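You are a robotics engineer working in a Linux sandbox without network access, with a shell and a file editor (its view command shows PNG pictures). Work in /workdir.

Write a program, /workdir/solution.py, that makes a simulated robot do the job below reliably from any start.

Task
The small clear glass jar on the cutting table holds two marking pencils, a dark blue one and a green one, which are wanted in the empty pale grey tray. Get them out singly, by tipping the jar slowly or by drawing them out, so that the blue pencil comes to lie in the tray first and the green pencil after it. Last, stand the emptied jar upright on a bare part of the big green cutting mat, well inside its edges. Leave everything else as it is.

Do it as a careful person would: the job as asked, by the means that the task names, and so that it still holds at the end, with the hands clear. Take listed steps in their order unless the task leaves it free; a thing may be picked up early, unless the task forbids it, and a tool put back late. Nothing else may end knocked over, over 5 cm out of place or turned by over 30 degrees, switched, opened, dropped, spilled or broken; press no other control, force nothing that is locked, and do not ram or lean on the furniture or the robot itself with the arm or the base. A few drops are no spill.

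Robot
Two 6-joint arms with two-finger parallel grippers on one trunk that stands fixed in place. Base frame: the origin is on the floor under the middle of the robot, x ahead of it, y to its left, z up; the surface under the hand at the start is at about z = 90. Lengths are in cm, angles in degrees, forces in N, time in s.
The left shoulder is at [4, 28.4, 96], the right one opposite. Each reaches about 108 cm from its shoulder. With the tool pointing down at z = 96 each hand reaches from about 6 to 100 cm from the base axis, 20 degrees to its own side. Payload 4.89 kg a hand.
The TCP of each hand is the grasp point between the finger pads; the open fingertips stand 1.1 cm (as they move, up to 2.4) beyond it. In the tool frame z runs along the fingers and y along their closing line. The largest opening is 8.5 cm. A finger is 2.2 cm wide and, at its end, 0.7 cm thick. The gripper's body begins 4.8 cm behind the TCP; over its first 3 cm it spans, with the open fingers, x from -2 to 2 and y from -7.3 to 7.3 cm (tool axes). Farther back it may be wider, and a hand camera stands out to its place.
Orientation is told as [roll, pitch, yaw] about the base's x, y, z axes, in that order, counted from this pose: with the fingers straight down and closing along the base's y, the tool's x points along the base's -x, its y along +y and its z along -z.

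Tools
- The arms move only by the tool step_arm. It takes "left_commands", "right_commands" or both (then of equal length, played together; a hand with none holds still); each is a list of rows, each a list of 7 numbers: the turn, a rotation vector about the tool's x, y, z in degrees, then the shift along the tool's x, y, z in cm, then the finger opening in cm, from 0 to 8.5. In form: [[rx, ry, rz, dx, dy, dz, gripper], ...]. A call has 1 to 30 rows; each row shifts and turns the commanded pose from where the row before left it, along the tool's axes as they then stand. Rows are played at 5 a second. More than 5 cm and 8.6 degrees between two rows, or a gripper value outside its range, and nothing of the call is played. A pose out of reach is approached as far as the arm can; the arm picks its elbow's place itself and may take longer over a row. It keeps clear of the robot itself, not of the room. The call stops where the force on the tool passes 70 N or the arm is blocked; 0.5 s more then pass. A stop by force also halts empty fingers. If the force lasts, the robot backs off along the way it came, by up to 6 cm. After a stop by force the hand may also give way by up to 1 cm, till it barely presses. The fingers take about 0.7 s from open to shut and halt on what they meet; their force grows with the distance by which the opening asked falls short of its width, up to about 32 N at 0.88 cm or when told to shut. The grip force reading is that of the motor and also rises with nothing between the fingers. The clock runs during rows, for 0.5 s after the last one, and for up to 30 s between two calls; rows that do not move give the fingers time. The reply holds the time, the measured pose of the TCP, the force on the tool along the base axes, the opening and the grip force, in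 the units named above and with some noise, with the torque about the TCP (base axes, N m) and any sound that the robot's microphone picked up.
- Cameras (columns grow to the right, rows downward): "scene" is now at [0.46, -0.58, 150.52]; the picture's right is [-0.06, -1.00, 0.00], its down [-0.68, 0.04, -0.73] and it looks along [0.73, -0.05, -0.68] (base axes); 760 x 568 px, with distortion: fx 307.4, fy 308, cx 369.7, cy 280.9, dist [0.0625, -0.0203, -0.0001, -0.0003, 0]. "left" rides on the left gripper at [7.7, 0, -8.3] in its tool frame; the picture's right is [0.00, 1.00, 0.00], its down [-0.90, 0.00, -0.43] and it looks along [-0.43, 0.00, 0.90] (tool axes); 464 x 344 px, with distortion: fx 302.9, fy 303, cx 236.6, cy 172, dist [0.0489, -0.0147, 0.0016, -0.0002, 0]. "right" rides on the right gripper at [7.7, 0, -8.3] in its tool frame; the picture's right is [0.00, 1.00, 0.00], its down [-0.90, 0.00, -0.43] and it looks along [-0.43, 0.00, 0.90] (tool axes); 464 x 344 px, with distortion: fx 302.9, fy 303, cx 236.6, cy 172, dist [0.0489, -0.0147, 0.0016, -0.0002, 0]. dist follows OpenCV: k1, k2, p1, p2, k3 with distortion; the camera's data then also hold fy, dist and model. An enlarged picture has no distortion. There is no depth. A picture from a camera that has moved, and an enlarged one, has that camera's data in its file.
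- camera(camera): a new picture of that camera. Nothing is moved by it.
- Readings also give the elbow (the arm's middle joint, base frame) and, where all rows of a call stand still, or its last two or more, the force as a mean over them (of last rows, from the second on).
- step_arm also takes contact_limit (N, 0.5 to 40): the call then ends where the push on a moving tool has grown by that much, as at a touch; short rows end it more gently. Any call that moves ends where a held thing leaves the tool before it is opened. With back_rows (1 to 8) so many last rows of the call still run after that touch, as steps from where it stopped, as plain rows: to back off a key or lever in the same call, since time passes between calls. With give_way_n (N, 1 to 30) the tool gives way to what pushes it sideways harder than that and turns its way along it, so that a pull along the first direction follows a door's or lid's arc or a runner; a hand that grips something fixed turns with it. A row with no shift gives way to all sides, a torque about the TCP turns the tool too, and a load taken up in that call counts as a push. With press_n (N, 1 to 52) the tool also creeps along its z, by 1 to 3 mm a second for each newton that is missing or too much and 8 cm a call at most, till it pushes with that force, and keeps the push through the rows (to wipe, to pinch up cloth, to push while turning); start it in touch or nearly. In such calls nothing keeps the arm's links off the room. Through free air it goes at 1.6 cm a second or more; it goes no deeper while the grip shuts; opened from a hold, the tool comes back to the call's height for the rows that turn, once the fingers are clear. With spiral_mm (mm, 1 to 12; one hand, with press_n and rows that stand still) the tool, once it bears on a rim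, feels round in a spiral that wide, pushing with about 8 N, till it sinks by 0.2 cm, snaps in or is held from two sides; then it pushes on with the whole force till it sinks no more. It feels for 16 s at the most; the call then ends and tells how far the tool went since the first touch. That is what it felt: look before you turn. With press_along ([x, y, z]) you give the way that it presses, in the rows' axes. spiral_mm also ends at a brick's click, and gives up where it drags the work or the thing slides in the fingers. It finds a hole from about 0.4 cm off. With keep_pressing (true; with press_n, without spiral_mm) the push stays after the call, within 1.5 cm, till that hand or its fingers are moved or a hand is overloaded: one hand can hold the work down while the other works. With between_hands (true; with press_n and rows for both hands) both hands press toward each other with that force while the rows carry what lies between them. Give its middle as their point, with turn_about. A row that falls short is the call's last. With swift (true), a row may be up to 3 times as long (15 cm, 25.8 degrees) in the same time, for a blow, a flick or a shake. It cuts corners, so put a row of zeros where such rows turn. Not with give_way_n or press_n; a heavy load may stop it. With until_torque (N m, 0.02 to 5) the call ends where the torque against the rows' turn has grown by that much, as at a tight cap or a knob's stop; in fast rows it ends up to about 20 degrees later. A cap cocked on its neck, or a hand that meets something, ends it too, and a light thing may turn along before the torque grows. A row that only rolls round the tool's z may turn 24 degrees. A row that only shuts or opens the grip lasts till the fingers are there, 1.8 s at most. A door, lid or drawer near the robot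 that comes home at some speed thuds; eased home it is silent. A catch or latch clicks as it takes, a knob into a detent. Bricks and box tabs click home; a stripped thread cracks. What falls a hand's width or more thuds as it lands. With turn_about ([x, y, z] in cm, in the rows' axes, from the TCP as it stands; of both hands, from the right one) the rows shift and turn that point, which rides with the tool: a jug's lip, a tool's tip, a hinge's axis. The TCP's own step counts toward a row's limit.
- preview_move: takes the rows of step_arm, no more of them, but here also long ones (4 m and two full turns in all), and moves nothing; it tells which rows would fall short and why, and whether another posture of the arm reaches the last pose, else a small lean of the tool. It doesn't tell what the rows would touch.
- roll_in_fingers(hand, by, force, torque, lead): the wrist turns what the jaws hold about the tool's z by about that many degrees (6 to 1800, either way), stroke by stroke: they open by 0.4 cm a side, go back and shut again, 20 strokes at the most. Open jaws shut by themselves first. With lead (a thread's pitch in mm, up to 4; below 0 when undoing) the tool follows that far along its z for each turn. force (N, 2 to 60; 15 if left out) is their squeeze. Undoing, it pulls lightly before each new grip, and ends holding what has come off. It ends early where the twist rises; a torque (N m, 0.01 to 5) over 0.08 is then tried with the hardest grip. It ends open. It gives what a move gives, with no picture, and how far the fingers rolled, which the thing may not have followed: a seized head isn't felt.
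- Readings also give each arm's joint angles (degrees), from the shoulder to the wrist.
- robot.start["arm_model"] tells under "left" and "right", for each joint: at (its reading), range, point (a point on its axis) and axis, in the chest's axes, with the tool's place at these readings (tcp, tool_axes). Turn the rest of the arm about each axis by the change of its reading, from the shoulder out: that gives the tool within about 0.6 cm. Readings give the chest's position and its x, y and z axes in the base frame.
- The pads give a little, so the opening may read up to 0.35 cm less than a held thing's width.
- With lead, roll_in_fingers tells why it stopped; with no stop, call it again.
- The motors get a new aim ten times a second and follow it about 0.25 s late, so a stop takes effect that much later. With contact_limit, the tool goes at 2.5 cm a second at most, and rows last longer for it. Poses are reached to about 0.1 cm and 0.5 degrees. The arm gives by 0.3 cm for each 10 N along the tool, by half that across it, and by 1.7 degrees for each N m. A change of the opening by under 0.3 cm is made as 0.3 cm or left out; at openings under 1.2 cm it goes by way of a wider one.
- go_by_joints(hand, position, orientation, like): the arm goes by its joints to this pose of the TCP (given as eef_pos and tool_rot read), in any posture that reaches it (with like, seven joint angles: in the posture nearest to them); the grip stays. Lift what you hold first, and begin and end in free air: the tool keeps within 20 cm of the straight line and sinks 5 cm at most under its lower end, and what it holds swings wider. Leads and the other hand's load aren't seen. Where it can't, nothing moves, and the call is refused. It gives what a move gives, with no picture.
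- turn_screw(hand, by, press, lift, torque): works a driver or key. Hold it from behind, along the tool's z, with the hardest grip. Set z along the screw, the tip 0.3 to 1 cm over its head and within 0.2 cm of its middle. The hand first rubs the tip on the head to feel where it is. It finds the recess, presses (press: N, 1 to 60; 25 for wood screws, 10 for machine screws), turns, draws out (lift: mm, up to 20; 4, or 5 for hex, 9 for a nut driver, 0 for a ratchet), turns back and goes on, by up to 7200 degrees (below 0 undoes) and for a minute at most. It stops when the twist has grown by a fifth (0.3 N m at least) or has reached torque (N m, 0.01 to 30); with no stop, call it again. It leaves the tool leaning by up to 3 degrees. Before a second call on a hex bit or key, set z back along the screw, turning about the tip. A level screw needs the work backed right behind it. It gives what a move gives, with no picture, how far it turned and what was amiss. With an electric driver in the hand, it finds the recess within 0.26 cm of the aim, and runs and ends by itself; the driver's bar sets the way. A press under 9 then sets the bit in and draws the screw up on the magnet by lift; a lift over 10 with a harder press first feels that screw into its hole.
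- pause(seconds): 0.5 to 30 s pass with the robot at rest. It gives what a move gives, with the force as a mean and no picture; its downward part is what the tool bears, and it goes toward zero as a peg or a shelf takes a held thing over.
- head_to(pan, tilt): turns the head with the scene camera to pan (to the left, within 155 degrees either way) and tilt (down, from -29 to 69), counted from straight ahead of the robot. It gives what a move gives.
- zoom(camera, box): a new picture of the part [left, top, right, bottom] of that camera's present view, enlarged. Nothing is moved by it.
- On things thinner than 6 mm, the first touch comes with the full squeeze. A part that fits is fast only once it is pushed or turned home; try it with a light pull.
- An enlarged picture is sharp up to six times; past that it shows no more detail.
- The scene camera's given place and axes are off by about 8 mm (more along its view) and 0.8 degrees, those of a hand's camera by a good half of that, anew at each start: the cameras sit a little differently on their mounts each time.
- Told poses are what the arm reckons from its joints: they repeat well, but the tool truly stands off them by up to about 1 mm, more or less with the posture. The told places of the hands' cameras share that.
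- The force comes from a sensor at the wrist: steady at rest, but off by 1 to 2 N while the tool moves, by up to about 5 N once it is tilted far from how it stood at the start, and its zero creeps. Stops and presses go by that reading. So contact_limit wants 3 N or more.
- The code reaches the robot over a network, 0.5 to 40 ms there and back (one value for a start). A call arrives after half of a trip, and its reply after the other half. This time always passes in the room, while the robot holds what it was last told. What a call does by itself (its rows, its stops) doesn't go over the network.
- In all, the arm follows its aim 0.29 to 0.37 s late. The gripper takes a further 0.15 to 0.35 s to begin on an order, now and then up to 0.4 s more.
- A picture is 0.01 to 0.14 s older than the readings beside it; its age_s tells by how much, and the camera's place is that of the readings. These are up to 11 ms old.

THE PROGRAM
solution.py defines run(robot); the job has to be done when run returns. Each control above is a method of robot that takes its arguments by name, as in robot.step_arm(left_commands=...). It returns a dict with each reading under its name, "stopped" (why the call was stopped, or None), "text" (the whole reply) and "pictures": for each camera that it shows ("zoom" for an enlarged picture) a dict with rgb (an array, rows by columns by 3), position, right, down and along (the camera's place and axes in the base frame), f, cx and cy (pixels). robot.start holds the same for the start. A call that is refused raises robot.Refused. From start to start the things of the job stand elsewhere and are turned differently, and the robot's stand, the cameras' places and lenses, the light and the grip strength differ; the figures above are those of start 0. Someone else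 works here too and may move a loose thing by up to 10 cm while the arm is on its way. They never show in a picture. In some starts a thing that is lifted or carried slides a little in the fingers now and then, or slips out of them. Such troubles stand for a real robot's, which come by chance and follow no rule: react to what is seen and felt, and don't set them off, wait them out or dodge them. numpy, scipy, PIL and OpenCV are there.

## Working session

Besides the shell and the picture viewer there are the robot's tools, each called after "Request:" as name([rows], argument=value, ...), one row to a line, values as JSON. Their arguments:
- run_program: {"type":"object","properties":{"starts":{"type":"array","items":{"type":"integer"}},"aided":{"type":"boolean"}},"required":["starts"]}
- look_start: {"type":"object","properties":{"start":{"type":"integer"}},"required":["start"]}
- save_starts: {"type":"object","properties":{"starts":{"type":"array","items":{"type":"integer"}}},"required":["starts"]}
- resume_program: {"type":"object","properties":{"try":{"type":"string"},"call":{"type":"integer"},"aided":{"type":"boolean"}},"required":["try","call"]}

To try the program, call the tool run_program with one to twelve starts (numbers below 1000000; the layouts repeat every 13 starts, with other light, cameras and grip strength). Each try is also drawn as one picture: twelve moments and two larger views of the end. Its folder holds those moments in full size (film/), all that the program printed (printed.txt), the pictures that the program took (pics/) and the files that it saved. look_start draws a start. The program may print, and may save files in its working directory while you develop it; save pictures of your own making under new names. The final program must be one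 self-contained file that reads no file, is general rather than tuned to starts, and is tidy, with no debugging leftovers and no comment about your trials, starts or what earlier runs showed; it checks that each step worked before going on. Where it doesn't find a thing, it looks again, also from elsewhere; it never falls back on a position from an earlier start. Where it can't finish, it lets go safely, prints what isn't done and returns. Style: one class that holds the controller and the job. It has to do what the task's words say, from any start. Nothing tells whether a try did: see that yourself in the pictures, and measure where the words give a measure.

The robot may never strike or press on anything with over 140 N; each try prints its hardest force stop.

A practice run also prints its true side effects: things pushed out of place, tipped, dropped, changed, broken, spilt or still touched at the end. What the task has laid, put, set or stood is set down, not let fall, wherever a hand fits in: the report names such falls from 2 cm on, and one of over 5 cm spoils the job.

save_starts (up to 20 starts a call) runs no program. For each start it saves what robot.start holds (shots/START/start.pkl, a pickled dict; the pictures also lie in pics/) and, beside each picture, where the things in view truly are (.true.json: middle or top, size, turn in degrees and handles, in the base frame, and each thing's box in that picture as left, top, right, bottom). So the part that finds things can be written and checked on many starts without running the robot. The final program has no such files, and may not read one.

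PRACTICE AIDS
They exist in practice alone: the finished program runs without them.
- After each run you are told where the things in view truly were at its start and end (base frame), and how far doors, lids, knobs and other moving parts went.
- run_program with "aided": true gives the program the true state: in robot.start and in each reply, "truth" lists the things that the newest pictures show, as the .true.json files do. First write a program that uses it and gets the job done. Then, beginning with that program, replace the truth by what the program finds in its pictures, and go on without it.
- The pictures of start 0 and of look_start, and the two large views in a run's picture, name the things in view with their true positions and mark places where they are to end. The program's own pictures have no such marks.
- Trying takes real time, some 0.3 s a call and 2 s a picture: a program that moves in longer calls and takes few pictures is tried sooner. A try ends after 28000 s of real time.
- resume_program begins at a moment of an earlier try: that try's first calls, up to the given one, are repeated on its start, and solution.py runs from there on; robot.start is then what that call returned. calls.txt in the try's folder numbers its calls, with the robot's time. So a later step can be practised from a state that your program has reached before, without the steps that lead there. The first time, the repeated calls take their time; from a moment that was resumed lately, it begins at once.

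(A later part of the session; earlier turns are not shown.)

Request:
run_program(starts=[163,164,165,166,167,168,169,170,171,172,173,174])

```text
start 163: the program ran to its end; ended at 427 s after 267 calls; force stops 0; side effects: none; picture: runs/026_start163/film.png
truly, at the start (base frame, cm): marking pencil middle [50.1, -12.5, 97.5], turned -45.0 degrees; tea tray middle [56.2, 22.4, 93.1], turned -77.0 degrees; marking pencil middle [47.1, -11.1, 97.5], turned 105.0 degrees; pencil jar middle [48.6, -11.8, 94.5], turned -145.0 degrees; craft mat top [94.9, -8.1, 90.3], turned -150.0 degrees; quilt block middle [68.0, -2.1, 90.4], its own corners [[69.2, 10.7, 90.2], [55.4, -1.9, 90.2], [66.6, -14.4, 90.5], [80.4, -1.8, 90.6]], 100% lying open; pincushion middle [61.2, -17.9, 91.6], turned -150.0 degrees
truly, at the end (base frame, cm): marking pencil middle [56.2, 26.8, 91.0], turned 13.0 degrees; tea tray middle [56.2, 22.4, 93.1], turned -77.0 degrees; marking pencil middle [55.6, 20.5, 91.0], turned -169.0 degrees; pencil jar middle [82.3, -15.9, 94.8], turned -151.0 degrees; craft mat top [94.9, -8.1, 90.3], turned -150.0 degrees; sponge middle [50.1, -39.5, 91.6]
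truly, parts that move: right pedestal top drawer slides from 0 (shut) to 359 (open) mm: 0 at the start, 0 to 0 on the way, 0 at the end

start 164: the program ran to its end; ended at 348 s after 219 calls; force stops 0; side effects: none; picture: runs/026_start164/film.png
truly, at the start (base frame, cm): marking pencil middle [45.0, -3.0, 97.5], turned -21.0 degrees; tea tray middle [52.4, 25.4, 93.0], turned -130.0 degrees; marking pencil middle [41.6, -3.0, 97.5], turned 129.0 degrees; pencil jar middle [43.3, -3.0, 94.5], turned -121.0 degrees; craft mat top [94.9, -3.1, 90.3], turned -150.0 degrees; pincushion middle [61.2, -12.9, 91.6], turned -150.0 degrees; sponge middle [50.1, -34.5, 91.6]; quilt block middle [68.0, 2.9, 90.4], its own corners [[69.2, 15.7, 90.2], [55.4, 3.1, 90.2], [66.6, -9.4, 90.5], [80.4, 3.2, 90.6]], 100% lying open; seam glue bottle middle [61.7, -27.6, 94.4], turned -150.0 degrees
truly, at the end (base frame, cm): marking pencil middle [55.9, 28.0, 90.9], turned -38.0 degrees; tea tray middle [52.4, 25.4, 93.0], turned -130.0 degrees; marking pencil middle [51.1, 25.8, 90.9], turned 140.0 degrees; pencil jar middle [80.8, -10.4, 94.8], turned -118.0 degrees; craft mat top [94.9, -3.1, 90.3], turned -150.0 degrees; sponge middle [50.1, -34.5, 91.6]
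truly, parts that move: right pedestal top drawer slides from 0 (shut) to 359 (open) mm: 0 at the start, 0 to 0 on the way, 0 at the end

start 165: the program ran to its end; ended at 702 s after 347 calls; force stops 0; side effects: none; picture: runs/026_start165/film.png
truly, at the start (base frame, cm): marking pencil middle [46.7, -1.0, 97.5], turned -72.0 degrees; tea tray middle [49.7, 22.8, 93.0], turned -144.0 degrees; marking pencil middle [44.5, 1.7, 97.5], turned 78.0 degrees; pencil jar middle [45.6, 0.4, 94.5], turned -172.0 degrees; craft mat top [89.9, -8.1, 90.3], turned -150.0 degrees; pincushion middle [56.2, -17.9, 91.6], turned -150.0 degrees; seam glue bottle middle [56.7, -32.7, 94.4], turned -150.0 degrees; quilt block middle [63.0, -2.2, 90.4], its own corners [[64.2, 10.7, 90.2], [50.4, -1.9, 90.2], [61.6, -14.4, 90.5], [75.4, -1.8, 90.6]], 100% lying open; sponge middle [45.1, -39.5, 91.6]; pattern booklet middle [80.7, 11.5, 90.9], turned -147.0 degrees
truly, at the end (base frame, cm): marking pencil middle [53.8, 24.4, 90.9], turned -55.0 degrees; tea tray middle [49.7, 22.8, 93.0], turned -144.0 degrees; marking pencil middle [48.6, 23.2, 90.9], turned 125.0 degrees; pencil jar middle [77.1, -15.7, 94.8], turned 102.0 degrees; craft mat top [89.9, -8.1, 90.3], turned -150.0 degrees; sponge middle [45.1, -39.5, 91.6]; seam glue bottle middle [56.7, -32.7, 94.4], turned -150.0 degrees; card template middle [62.7, -44.8, 90.1], turned -149.0 degrees
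truly, parts that move: right pedestal top drawer slides from 0 (shut) to 359 (open) mm: 0 at the start, 0 to 0 on the way, 0 at the end

start 166: the program ran to its end; ended at 331 s after 195 calls; force stops 0; side effects: none; picture: runs/026_start166/film.png
truly, at the start (base frame, cm): marking pencil middle [38.6, -10.5, 97.5], turned -70.0 degrees; tea tray middle [48.1, 25.1, 93.0], turned -166.0 degrees; marking pencil middle [36.4, -7.9, 97.5], turned 80.0 degrees; pencil jar middle [37.5, -9.2, 94.5], turned -170.0 degrees; craft mat top [89.9, -8.1, 90.3], turned -150.0 degrees; seam glue bottle middle [56.7, -32.6, 94.4], turned -150.0 degrees; pincushion middle [56.2, -17.9, 91.6], turned -150.0 degrees; sponge middle [45.1, -39.5, 91.6]; card template middle [62.7, -44.8, 90.1], turned -149.0 degrees; quilt block middle [63.0, -2.1, 90.4], its own corners [[64.2, 10.7, 90.2], [50.4, -1.9, 90.2], [61.6, -14.4, 90.5], [75.4, -1.8, 90.6]], 100% lying open
truly, at the end (base frame, cm): marking pencil middle [52.5, 25.2, 90.9], turned -74.0 degrees; tea tray middle [48.1, 25.1, 93.0], turned -166.0 degrees; marking pencil middle [46.5, 26.0, 90.9], turned 103.0 degrees; pencil jar middle [78.5, -15.0, 94.8], turned -169.0 degrees; craft mat top [89.9, -8.1, 90.3], turned -150.0 degrees; sponge middle [45.1, -39.5, 91.6]; seam glue bottle middle [56.7, -32.6, 94.4], turned -150.0 degrees; card template middle [62.7, -44.8, 90.1], turned -149.0 degrees
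truly, parts that move: right pedestal top drawer slides from 0 (shut) to 359 (open) mm: 0 at the start, 0 to 0 on the way, 0 at the end

start 167: the program ran to its end; ended at 338 s after 198 calls; force stops 0; side effects: none; picture: runs/026_start167/film.png
truly, at the start (base frame, cm): marking pencil middle [41.8, -7.8, 97.5], turned -36.0 degrees; tea tray middle [46.8, 19.1, 93.0], turned 134.0 degrees; marking pencil middle [38.6, -6.8, 97.5], turned 114.0 degrees; pencil jar middle [40.2, -7.3, 94.5], turned -136.0 degrees; craft mat top [89.9, -8.1, 90.3], turned -150.0 degrees; seam glue bottle middle [56.7, -32.6, 94.4], turned -150.0 degrees; pincushion middle [56.2, -17.9, 91.6], turned -150.0 degrees; sponge middle [45.1, -39.5, 91.6]; card template middle [62.7, -44.8, 90.1], turned -149.0 degrees; quilt block middle [63.0, -2.1, 90.4], its own corners [[64.2, 10.7, 90.2], [50.4, -1.9, 90.2], [61.6, -14.4, 90.5], [75.4, -1.8, 90.6]], 100% lying open; pattern booklet middle [80.7, 11.5, 90.9], turned -147.0 degrees
truly, at the end (base frame, cm): marking pencil middle [43.1, 21.5, 90.9], turned 43.0 degrees; tea tray middle [46.8, 19.1, 93.0], turned 134.0 degrees; marking pencil middle [47.8, 19.2, 90.9], turned -136.0 degrees; pencil jar middle [76.4, -15.1, 94.8], turned -136.0 degrees; craft mat top [89.9, -8.1, 90.3], turned -150.0 degrees; sponge middle [45.1, -39.5, 91.6]; seam glue bottle middle [56.7, -32.6, 94.4], turned -150.0 degrees
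truly, parts that move: right pedestal top drawer slides from 0 (shut) to 359 (open) mm: 0 at the start, 0 to 0 on the way, 0 at the end

start 168: the program ran to its end; ended at 358 s after 223 calls; force stops 0; side effects: none; picture: runs/026_start168/film.png
truly, at the start (base frame, cm): marking pencil middle [43.6, -6.5, 97.5], turned -79.0 degrees; tea tray middle [46.1, 18.3, 93.0], turned -165.0 degrees; marking pencil middle [41.8, -3.6, 97.5], turned 71.0 degrees; pencil jar middle [42.7, -5.0, 94.5], turned -179.0 degrees; craft mat top [89.9, -8.1, 90.3], turned -150.0 degrees; pincushion middle [56.2, -17.9, 91.6], turned -150.0 degrees; seam glue bottle middle [56.7, -32.7, 94.4], turned -150.0 degrees; sponge middle [45.1, -39.5, 91.6]
truly, at the end (base frame, cm): marking pencil middle [50.7, 18.3, 90.9], turned -75.0 degrees; tea tray middle [46.1, 18.3, 93.0], turned -165.0 degrees; marking pencil middle [46.4, 19.1, 90.9], turned 105.0 degrees; pencil jar middle [77.1, -14.5, 94.8], turned 179.0 degrees; craft mat top [89.9, -8.1, 90.3], turned -150.0 degrees; sponge middle [45.1, -39.5, 91.6]; seam glue bottle middle [56.7, -32.7, 94.4], turned -150.0 degrees; card template middle [62.7, -44.8, 90.1], turned -149.0 degrees
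truly, parts that move: right pedestal top drawer slides from 0 (shut) to 359 (open) mm: 0 at the start, 0 to 0 on the way, 0 at the end

start 169: the program ran to its end; ended at 325 s after 193 calls; force stops 0; side effects: none; picture: runs/026_start169/film.png
truly, at the start (base frame, cm): marking pencil middle [50.7, -11.1, 97.5], turned -50.0 degrees; tea tray middle [54.4, 18.7, 93.0], turned -159.0 degrees; marking pencil middle [47.7, -9.4, 97.5], turned 100.0 degrees; pencil jar middle [49.2, -10.3, 94.5], turned -150.0 degrees; craft mat top [94.9, -13.1, 90.3], turned -150.0 degrees; pincushion middle [61.2, -22.9, 91.6], turned -150.0 degrees; seam glue bottle middle [61.7, -37.7, 94.4], turned -150.0 degrees; sponge middle [50.1, -44.5, 91.6]; quilt block middle [68.0, -7.2, 90.4], its own corners [[69.2, 5.7, 90.2], [55.4, -6.9, 90.2], [66.6, -19.4, 90.5], [80.4, -6.8, 90.6]], 100% lying open
truly, at the end (base frame, cm): marking pencil middle [58.5, 19.1, 90.9], turned -69.0 degrees; tea tray middle [54.4, 18.7, 93.0], turned -159.0 degrees; marking pencil middle [52.1, 18.9, 90.9], turned 111.0 degrees; pencil jar middle [81.4, -20.4, 94.8], turned -149.0 degrees; craft mat top [94.9, -13.1, 90.3], turned -150.0 degrees; sponge middle [50.1, -44.5, 91.6]; seam glue bottle middle [61.7, -37.7, 94.4], turned -150.0 degrees

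start 170: the program ran to its end; ended at 335 s after 193 calls; force stops 0; side effects: none; picture: runs/026_start170/film.png
truly, at the start (base frame, cm): marking pencil middle [35.8, -5.2, 97.5], turned 16.0 degrees; tea tray middle [48.9, 21.0, 93.0], turned 55.0 degrees; marking pencil middle [33.0, -7.2, 97.5], turned 166.0 degrees; pencil jar middle [34.4, -6.2, 94.5], turned -84.0 degrees; craft mat top [89.9, -8.1, 90.3], turned -150.0 degrees; seam glue bottle middle [56.7, -32.7, 94.4], turned -150.0 degrees; pincushion middle [56.2, -17.9, 91.6], turned -150.0 degrees; sponge middle [45.1, -39.5, 91.6]; card template middle [62.7, -44.8, 90.1], turned -149.0 degrees
truly, at the end (base frame, cm): marking pencil middle [52.0, 24.1, 90.9], turned -35.0 degrees; tea tray middle [48.9, 21.0, 93.0], turned 55.0 degrees; marking pencil middle [46.6, 19.4, 90.9], turned 146.0 degrees; pencil jar middle [77.0, -14.5, 94.8], turned -84.0 degrees; craft mat top [89.9, -8.1, 90.3], turned -150.0 degrees; sponge middle [45.1, -39.5, 91.6]; seam glue bottle middle [56.7, -32.7, 94.4], turned -150.0 degrees
truly, parts that move: right pedestal top drawer slides from 0 (shut) to 359 (open) mm: 0 at the start, 0 to 0 on the way, 0 at the end

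start 171: the program ran to its end; ended at 362 s after 223 calls; force stops 0; side effects: none; picture: runs/026_start171/film.png
truly, at the start (base frame, cm): marking pencil middle [45.3, -12.8, 97.5], turned 15.0 degrees; tea tray middle [51.4, 23.0, 93.0], turned 95.0 degrees; marking pencil middle [42.5, -14.8, 97.5], turned 165.0 degrees; pencil jar middle [43.9, -13.8, 94.5], turned -85.0 degrees; craft mat top [89.9, -8.1, 90.3], turned -150.0 degrees; seam glue bottle middle [56.7, -32.6, 94.4], turned -150.0 degrees; sponge middle [45.1, -39.5, 91.6]; pincushion middle [56.2, -17.9, 91.6], turned -150.0 degrees; card template middle [62.7, -44.8, 90.1], turned -149.0 degrees
truly, at the end (base frame, cm): marking pencil middle [52.2, 27.6, 90.9], turned 6.0 degrees; tea tray middle [51.4, 23.0, 93.0], turned 95.0 degrees; marking pencil middle [51.1, 22.4, 90.9], turned -174.0 degrees; pencil jar middle [77.9, -16.1, 94.8], turned -87.0 degrees; craft mat top [89.9, -8.1, 90.3], turned -150.0 degrees; sponge middle [45.1, -39.5, 91.6]; seam glue bottle middle [56.7, -32.6, 94.4], turned -150.0 degrees
truly, parts that move: right pedestal top drawer slides from 0 (shut) to 359 (open) mm: 0 at the start, 0 to 0 on the way, 0 at the end

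start 172: the program ran to its end; ended at 306 s after 193 calls; force stops 0; side effects: none; picture: runs/026_start172/film.png
truly, at the start (base frame, cm): marking pencil middle [44.0, -6.1, 97.5], turned -38.0 degrees; tea tray middle [50.6, 27.7, 93.0], turned -132.0 degrees; marking pencil middle [40.8, -5.1, 97.5], turned 112.0 degrees; pencil jar middle [42.4, -5.6, 94.5], turned -138.0 degrees; craft mat top [89.9, -3.1, 90.3], turned -150.0 degrees; seam glue bottle middle [56.7, -27.7, 94.4], turned -150.0 degrees; sponge middle [45.1, -34.5, 91.6]; pincushion middle [56.2, -12.9, 91.6], turned -150.0 degrees; card template middle [62.7, -39.8, 90.1], turned -149.0 degrees; quilt block middle [63.0, 2.8, 90.4], its own corners [[64.2, 15.7, 90.2], [50.4, 3.1, 90.2], [61.6, -9.4, 90.5], [75.4, 3.2, 90.6]], 100% lying open; pattern booklet middle [80.7, 16.5, 90.9], turned -147.0 degrees; acrylic template middle [89.0, -20.4, 90.4], turned -138.0 degrees
truly, at the end (base frame, cm): marking pencil middle [54.2, 30.4, 90.9], turned -42.0 degrees; tea tray middle [50.6, 27.7, 93.0], turned -132.0 degrees; marking pencil middle [48.6, 27.3, 90.9], turned 139.0 degrees; pencil jar middle [77.5, -10.0, 94.8], turned -137.0 degrees; craft mat top [89.9, -3.1, 90.3], turned -150.0 degrees; sponge middle [45.1, -34.5, 91.6]
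truly, parts that move: right pedestal top drawer slides from 0 (shut) to 359 (open) mm: 0 at the start, 0 to 0 on the way, 0 at the end

start 173: the program ran to its end; ended at 319 s after 194 calls; force stops 0; side effects: none; picture: runs/026_start173/film.png
truly, at the start (base frame, cm): marking pencil middle [45.0, -5.1, 97.5], turned -14.0 degrees; tea tray middle [58.8, 22.7, 93.0], turned -93.0 degrees; marking pencil middle [41.6, -5.5, 97.5], turned 136.0 degrees; pencil jar middle [43.3, -5.3, 94.5], turned -114.0 degrees; craft mat top [89.9, -13.1, 90.3], turned -150.0 degrees; pincushion middle [56.2, -22.9, 91.6], turned -150.0 degrees; seam glue bottle middle [56.7, -37.7, 94.4], turned -150.0 degrees; quilt block middle [63.0, -7.2, 90.4], its own corners [[64.2, 5.7, 90.2], [50.4, -6.9, 90.2], [61.6, -19.4, 90.5], [75.4, -6.8, 90.6]], 100% lying open; pattern booklet middle [80.7, 6.5, 90.9], turned -147.0 degrees; sponge middle [45.1, -44.5, 91.6]
truly, at the end (base frame, cm): marking pencil middle [60.3, 26.7, 90.9], turned -3.0 degrees; tea tray middle [58.8, 22.7, 93.0], turned -93.0 degrees; marking pencil middle [57.9, 20.9, 90.9], turned 176.0 degrees; pencil jar middle [76.8, -20.4, 94.8], turned -117.0 degrees; craft mat top [89.9, -13.1, 90.3], turned -150.0 degrees; sponge middle [45.1, -44.5, 91.6]; seam glue bottle middle [56.7, -37.7, 94.4], turned -150.0 degrees; card template middle [62.7, -49.8, 90.1], turned -149.0 degrees
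truly, parts that move: right pedestal top drawer slides from 0 (shut) to 359 (open) mm: 0 at the start, 0 to 0 on the way, 0 at the end

start 174: the program ran to its end; ended at 352 s after 223 calls; force stops 0; side effects: none; picture: runs/026_start174/film.png
truly, at the start (base frame, cm): marking pencil middle [44.1, -16.4, 97.5], turned 2.0 degrees; tea tray middle [49.6, 16.4, 93.0], turned -80.0 degrees; marking pencil middle [40.9, -17.7, 97.5], turned 152.0 degrees; pencil jar middle [42.5, -17.0, 94.5], turned -98.0 degrees; craft mat top [89.9, -13.1, 90.3], turned -150.0 degrees; pincushion middle [56.2, -22.9, 91.6], turned -150.0 degrees; seam glue bottle middle [56.7, -37.7, 94.4], turned -150.0 degrees; sponge middle [45.1, -44.5, 91.6]; quilt block middle [63.0, -7.2, 90.4], its own corners [[64.2, 5.7, 90.2], [50.4, -6.9, 90.2], [61.6, -19.4, 90.5], [75.4, -6.8, 90.6]], 100% lying open; card template middle [62.7, -49.8, 90.1], turned -149.0 degrees
truly, at the end (base frame, cm): marking pencil middle [50.1, 20.7, 90.9], turned 10.0 degrees; tea tray middle [49.6, 16.4, 93.0], turned -80.0 degrees; marking pencil middle [49.0, 15.5, 90.9], turned -170.0 degrees; pencil jar middle [76.1, -20.6, 94.8], turned -100.0 degrees; craft mat top [89.9, -13.1, 90.3], turned -150.0 degrees; sponge middle [45.1, -44.5, 91.6]; seam glue bottle middle [56.7, -37.7, 94.4], turned -150.0 degrees; card template middle [62.7, -49.8, 90.1], turned -149.0 degrees
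truly, parts that move: right pedestal top drawer slides from 0 (shut) to 359 (open) mm: 0 at the start, 0 to 0 on the way, 0 at the end
```

View /workdir/runs/026_start165/film.png

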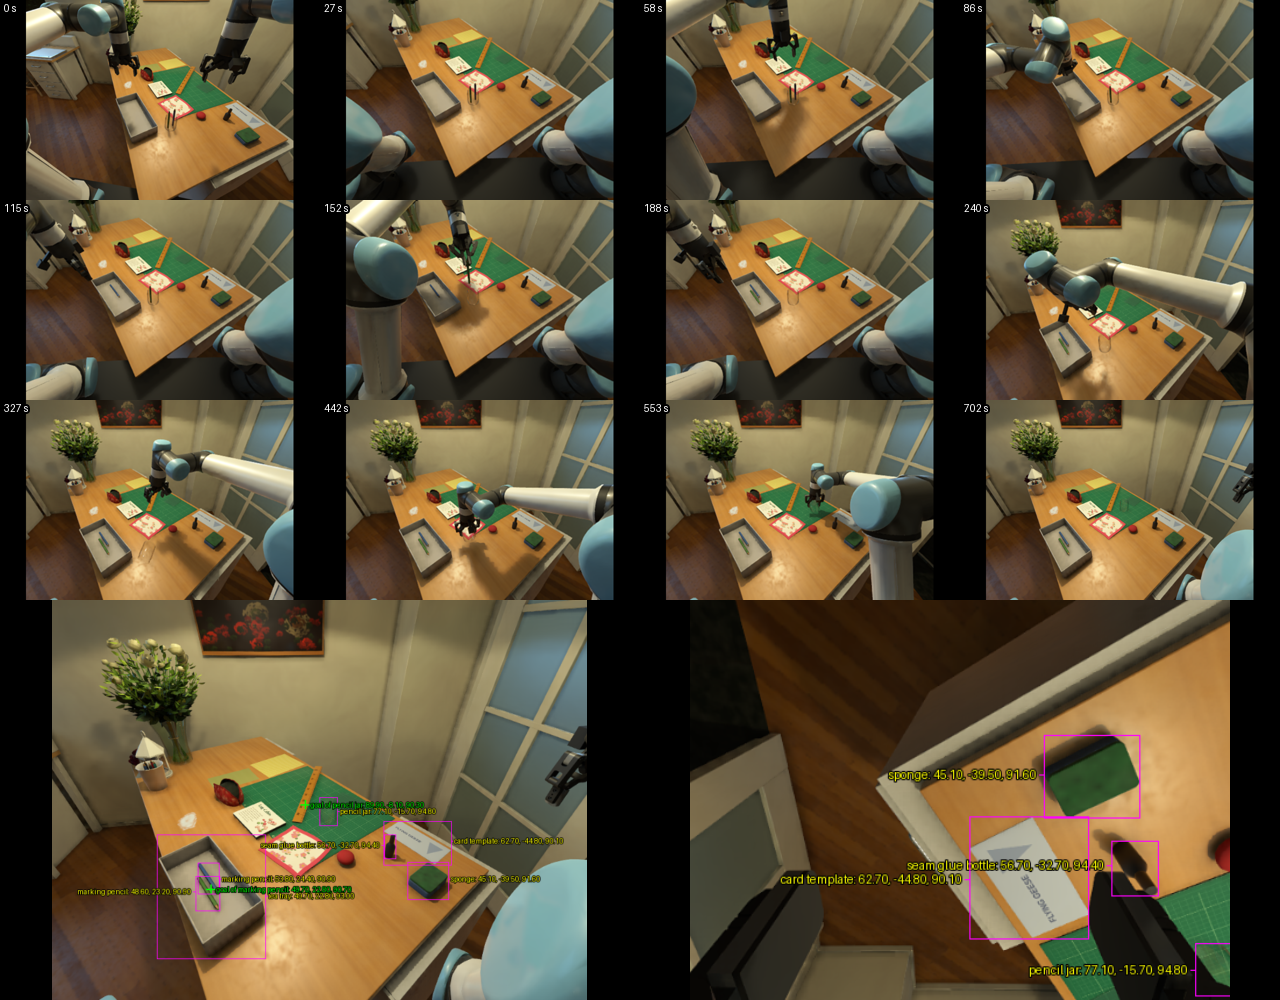

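```bash
cd /workdir && for d in runs/026_*; do echo "$d: printed=[$(cat $d/printed.txt 2>/dev/null)] pauses=$(grep -c pause $d/calls.txt) pics=$(ls $d/pics/*.png | wc -l)"; done; echo; awk '{printf "%s | ", substr($0,1,46); if (NR%4==0) print ""}' runs/026_start165/calls.txt | cut -c1-200 | head -100; ls dev
```

```text
runs/026_start163: printed=[] pauses=3 pics=73
runs/026_start164: printed=[] pauses=1 pics=62
runs/026_start165: printed=[] pauses=4 pics=93
runs/026_start166: printed=[] pauses=1 pics=54
runs/026_start167: printed=[] pauses=1 pics=54
runs/026_start168: printed=[] pauses=1 pics=63
runs/026_start169: printed=[] pauses=1 pics=54
runs/026_start170: printed=[] pauses=1 pics=53
runs/026_start171: printed=[] pauses=1 pics=63
runs/026_start172: printed=[] pauses=1 pics=54
runs/026_start173: printed=[] pauses=1 pics=54
runs/026_start174: printed=[] pauses=1 pics=63

1 0.1 s preview_move | 2 3.6 s step_arm | 3 3.6 s preview_move | 4 7.5 s step_arm | 
5 8.6 s head_to | 6 8.7 s zoom | 7 9.2 s preview_move | 8 14.8 s step_arm | 
9 14.8 s camera | 10 14.8 s preview_move | 11 18.1 s step_arm | 12 18.1 s camera | 
13 18.1 s preview_move | 14 21.5 s step_arm | 15 21.5 s camera | 16 21.6 s preview_move | 
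17 27.2 s step_arm | 18 28.2 s head_to | 19 28.2 s zoom | 20 29.4 s preview_move | 
21 35.1 s step_arm | 22 35.1 s camera | 23 35.2 s preview_move | 24 38.5 s step_arm | 
25 38.5 s camera | 26 38.6 s preview_move | 27 44.3 s step_arm | 28 44.3 s camera | 
29 45.9 s preview_move | 30 47.0 s step_arm | 31 47.0 s camera | 32 47.1 s preview_move | 
33 50.4 s step_arm | 34 50.4 s camera | 35 50.4 s preview_move | 36 53.8 s step_arm | 
37 53.8 s camera | 38 57.5 s preview_move | 39 61.1 s step_arm | 40 63.2 s step_arm | 
41 64.3 s step_arm | 42 64.3 s camera | 43 66.2 s step_arm | 44 66.2 s camera | 
45 67.3 s step_arm | 46 70.6 s step_arm | 47 73.7 s step_arm | 48 73.8 s camera | 
49 75.3 s step_arm | 50 78.8 s step_arm | 51 78.8 s preview_move | 52 83.4 s step_arm | 
53 83.4 s camera | 54 83.6 s preview_move | 55 85.7 s step_arm | 56 85.7 s camera | 
57 88.0 s step_arm | 58 92.0 s step_arm | 59 95.1 s step_arm | 60 96.6 s step_arm | 
61 99.9 s step_arm | 62 101.8 s step_arm | 63 101.9 s preview_move | 64 106.2 s step_arm | 
65 106.2 s camera | 66 106.2 s preview_move | 67 109.6 s step_arm | 68 109.6 s camera | 
69 109.6 s preview_move | 70 115.3 s step_arm | 71 115.3 s camera | 72 117.8 s preview_move | 
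73 120.7 s step_arm | 74 120.7 s camera | 75 120.7 s preview_move | 76 124.1 s step_arm | 
77 124.1 s camera | 78 124.1 s preview_move | 79 127.4 s step_arm | 80 127.4 s camera | 
81 130.1 s preview_move | 82 134.0 s step_arm | 83 135.9 s step_arm | 84 137.2 s step_arm | 
85 137.2 s camera | 86 139.2 s step_arm | 87 139.2 s camera | 88 140.3 s step_arm | 
89 143.5 s step_arm | 90 146.6 s step_arm | 91 146.6 s camera | 92 148.3 s step_arm | 
93 151.8 s step_arm | 94 151.9 s preview_move | 95 157.2 s step_arm | 96 157.2 s camera | 
97 157.4 s preview_move | 98 159.5 s step_arm | 99 159.6 s camera | 100 162.4 s step_arm | 
101 166.4 s step_arm | 102 169.5 s step_arm | 103 170.8 s step_arm | 104 174.1 s step_arm | 
105 176.2 s step_arm | 106 176.3 s preview_move | 107 179.4 s step_arm | 108 179.4 s camera | 
109 179.4 s preview_move | 110 182.8 s step_arm | 111 182.8 s camera | 112 182.8 s preview_move | 
113 188.3 s step_arm | 114 188.3 s camera | 115 191.6 s preview_move | 116 196.3 s step_arm | 
117 196.3 s preview_move | 118 201.7 s step_arm | 119 201.7 s camera | 120 201.7 s preview_move | 
121 205.0 s step_arm | 122 205.0 s camera | 123 205.1 s preview_move | 124 208.4 s step_arm | 
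125 208.4 s camera | 126 208.5 s preview_move | 127 211.3 s step_arm | 128 211.3 s camera | 
129 211.3 s preview_move | 130 214.6 s step_arm | 131 214.6 s camera | 132 214.7 s preview_move | 
133 218.0 s step_arm | 134 218.0 s camera | 135 219.6 s preview_move | 136 225.3 s step_arm | 
137 226.3 s head_to | 138 226.3 s zoom | 139 227.6 s head_to | 140 227.6 s zoom | 
141 227.6 s preview_move | 142 232.6 s step_arm | 143 232.6 s camera | 144 232.6 s preview_move | 
145 236.5 s step_arm | 146 236.5 s camera | 147 236.6 s preview_move | 148 240.5 s step_arm | 
149 240.5 s camera | 150 241.1 s preview_move | 151 243.6 s step_arm | 152 245.7 s step_arm | 
153 245.7 s camera | 154 247.0 s step_arm | 155 247.1 s camera | 156 249.1 s step_arm | 
157 252.2 s step_arm | 158 254.4 s step_arm | 159 257.6 s step_arm | 160 259.2 s pause | 
161 260.9 s step_arm | 162 263.2 s step_arm | 163 265.3 s step_arm | 164 265.3 s preview_move | 
165 267.0 s step_arm | 166 267.0 s camera | 167 267.1 s preview_move | 168 270.4 s step_arm | 
169 270.4 s camera | 170 270.4 s preview_move | 171 273.7 s step_arm | 172 273.7 s camera | 
173 294.1 s preview_move | 174 297.4 s step_arm | 175 297.4 s camera | 176 297.5 s preview_move | 
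177 300.8 s step_arm | 178 300.8 s camera | 179 300.8 s preview_move | 180 304.1 s step_arm | 
181 304.2 s camera | 182 326.7 s preview_move | 183 328.7 s step_arm | 184 328.7 s camera | 
185 328.7 s preview_move | 186 332.0 s step_arm | 187 332.0 s camera | 188 332.1 s preview_move | 
189 337.8 s step_arm | 190 337.8 s camera | 191 359.7 s preview_move | 192 361.8 s step_arm | 
193 361.8 s camera | 194 361.8 s preview_move | 195 365.1 s step_arm | 196 365.2 s camera | 
197 365.2 s preview_move | 198 368.5 s step_arm | 199 368.5 s camera | 200 390.6 s preview_move | 
201 397.2 s step_arm | 202 398.4 s head_to | 203 398.4 s zoom | 204 399.7 s head_to | 
205 399.7 s zoom | 206 399.8 s preview_move | 207 404.7 s step_arm | 208 404.7 s camera | 
209 404.7 s preview_move | 210 408.6 s step_arm | 211 408.6 s camera | 212 408.7 s preview_move | 
213 415.4 s step_arm | 214 415.4 s camera | 215 415.9 s preview_move | 216 422.7 s step_arm | 
217 424.0 s step_arm | 218 426.3 s step_arm | 219 426.3 s camera | 220 427.7 s step_arm | 
221 427.7 s camera | 222 429.8 s step_arm | 223 433.0 s step_arm | 224 435.4 s step_arm | 
225 442.1 s step_arm | 226 444.0 s step_arm | 227 446.9 s step_arm | 228 449.8 s step_arm | 
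229 452.9 s step_arm | 230 455.2 s step_arm | 231 457.1 s step_arm | 232 458.7 s pause | 
233 460.2 s step_arm | 234 463.5 s step_arm | 235 463.5 s preview_move | 236 465.2 s step_arm | 
237 465.2 s camera | 238 465.3 s preview_move | 239 468.6 s step_arm | 240 468.6 s camera | 
241 468.6 s preview_move | 242 474.4 s step_arm | 243 474.4 s camera | 244 497.9 s preview_move | 
245 502.0 s step_arm | 246 503.2 s head_to | 247 503.2 s zoom | 248 504.5 s head_to | 
249 504.5 s zoom | 250 504.6 s preview_move | 251 509.1 s step_arm | 252 509.1 s camera | 
253 509.1 s preview_move | 254 513.1 s step_arm | 255 513.1 s camera | 256 513.1 s preview_move | 
257 517.0 s step_arm | 258 517.0 s camera | 259 517.7 s preview_move | 260 524.5 s step_arm | 
261 529.4 s step_arm | 262 531.7 s step_arm | 263 531.7 s camera | 264 533.1 s step_arm | 
265 533.1 s camera | 266 535.3 s step_arm | 267 538.4 s step_arm | 268 540.8 s step_arm | 
269 547.7 s step_arm | 270 551.0 s step_arm | 271 552.9 s step_arm | 272 554.8 s step_arm | 
273 556.8 s step_arm | 274 559.0 s step_arm | 275 561.4 s step_arm | 276 562.9 s pause | 
277 564.6 s step_arm | 278 568.0 s step_arm | 279 568.0 s preview_move | 280 569.9 s step_arm | 
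281 569.9 s camera | 282 569.9 s preview_move | 283 573.2 s step_arm | 284 573.3 s camera | 
285 573.3 s preview_move | 286 578.8 s step_arm | 287 578.8 s camera | 288 601.4 s preview_move | 
289 605.8 s step_arm | 290 607.0 s head_to | 291 607.0 s zoom | 292 608.3 s head_to | 
293 608.3 s zoom | 294 608.4 s preview_move | 295 612.9 s step_arm | 296 612.9 s camera | 
297 612.9 s preview_move | 298 616.9 s step_arm | 299 616.9 s camera | 300 616.9 s preview_move | 
301 620.8 s step_arm | 302 620.8 s camera | 303 621.5 s preview_move | 304 625.0 s step_arm | 
305 627.8 s step_arm | 306 627.8 s camera | 307 629.1 s step_arm | 308 629.1 s camera | 
309 631.3 s step_arm | 310 634.4 s step_arm | 311 636.8 s step_arm | 312 643.6 s step_arm | 
313 645.3 s step_arm | 314 647.0 s step_arm | 315 648.3 s step_arm | 316 649.6 s step_arm | 
317 651.9 s step_arm | 318 654.1 s step_arm | 319 655.6 s pause | 320 657.3 s step_arm | 
321 660.7 s step_arm | 322 660.7 s preview_move | 323 665.4 s step_arm | 324 665.4 s camera | 
325 665.5 s preview_move | 326 668.8 s step_arm | 327 668.8 s camera | 328 668.8 s preview_move | 
329 674.5 s step_arm | 330 674.6 s camera | 331 676.2 s preview_move | 332 680.7 s step_arm | 
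333 681.9 s head_to | 334 681.9 s zoom | 335 683.2 s head_to | 336 683.2 s zoom | 
337 683.3 s preview_move | 338 687.8 s step_arm | 339 687.8 s camera | 340 687.8 s preview_move | 
341 691.8 s step_arm | 342 691.8 s camera | 343 691.8 s preview_move | 344 695.7 s step_arm | 
345 695.7 s camera | 346 695.9 s preview_move | 347 701.6 s step_arm | 
a.png
b.png
base.py
c.png
chk.py
col.py
core.py
drop.py
e20.py
e21.py
e22.py
e23.py
e24.py
e25.py
e26.py
e27.py
e28.py
e29.py
e30.py
e31.py
e32.py
e33.py
e34.py
e35.py
ed.py
ev.py
exp1.py
exp2.py
final_v1.py
final_v2.py
fing.py
hook.py
kin.py
lying.pkl
lying2.pkl
mk.sh
mont.py
mounts.pkl
mounts2.pkl
sh.sh
show.py
slide.py
t.py
t1.py
t10.py
t11.py
t12.py
t13.py
t14.py
t15.py
t16.py
t17.py
t18.py
t19.py
t2.py
t20.py
t21.py
t22.py
t23.py
t24.py
t25.py
t26.py
t27.py
t3.py
t4.py
t5.py
t6.py
t7.py
t8.py
t9.py
topple.py
v1.py
vis.py
```

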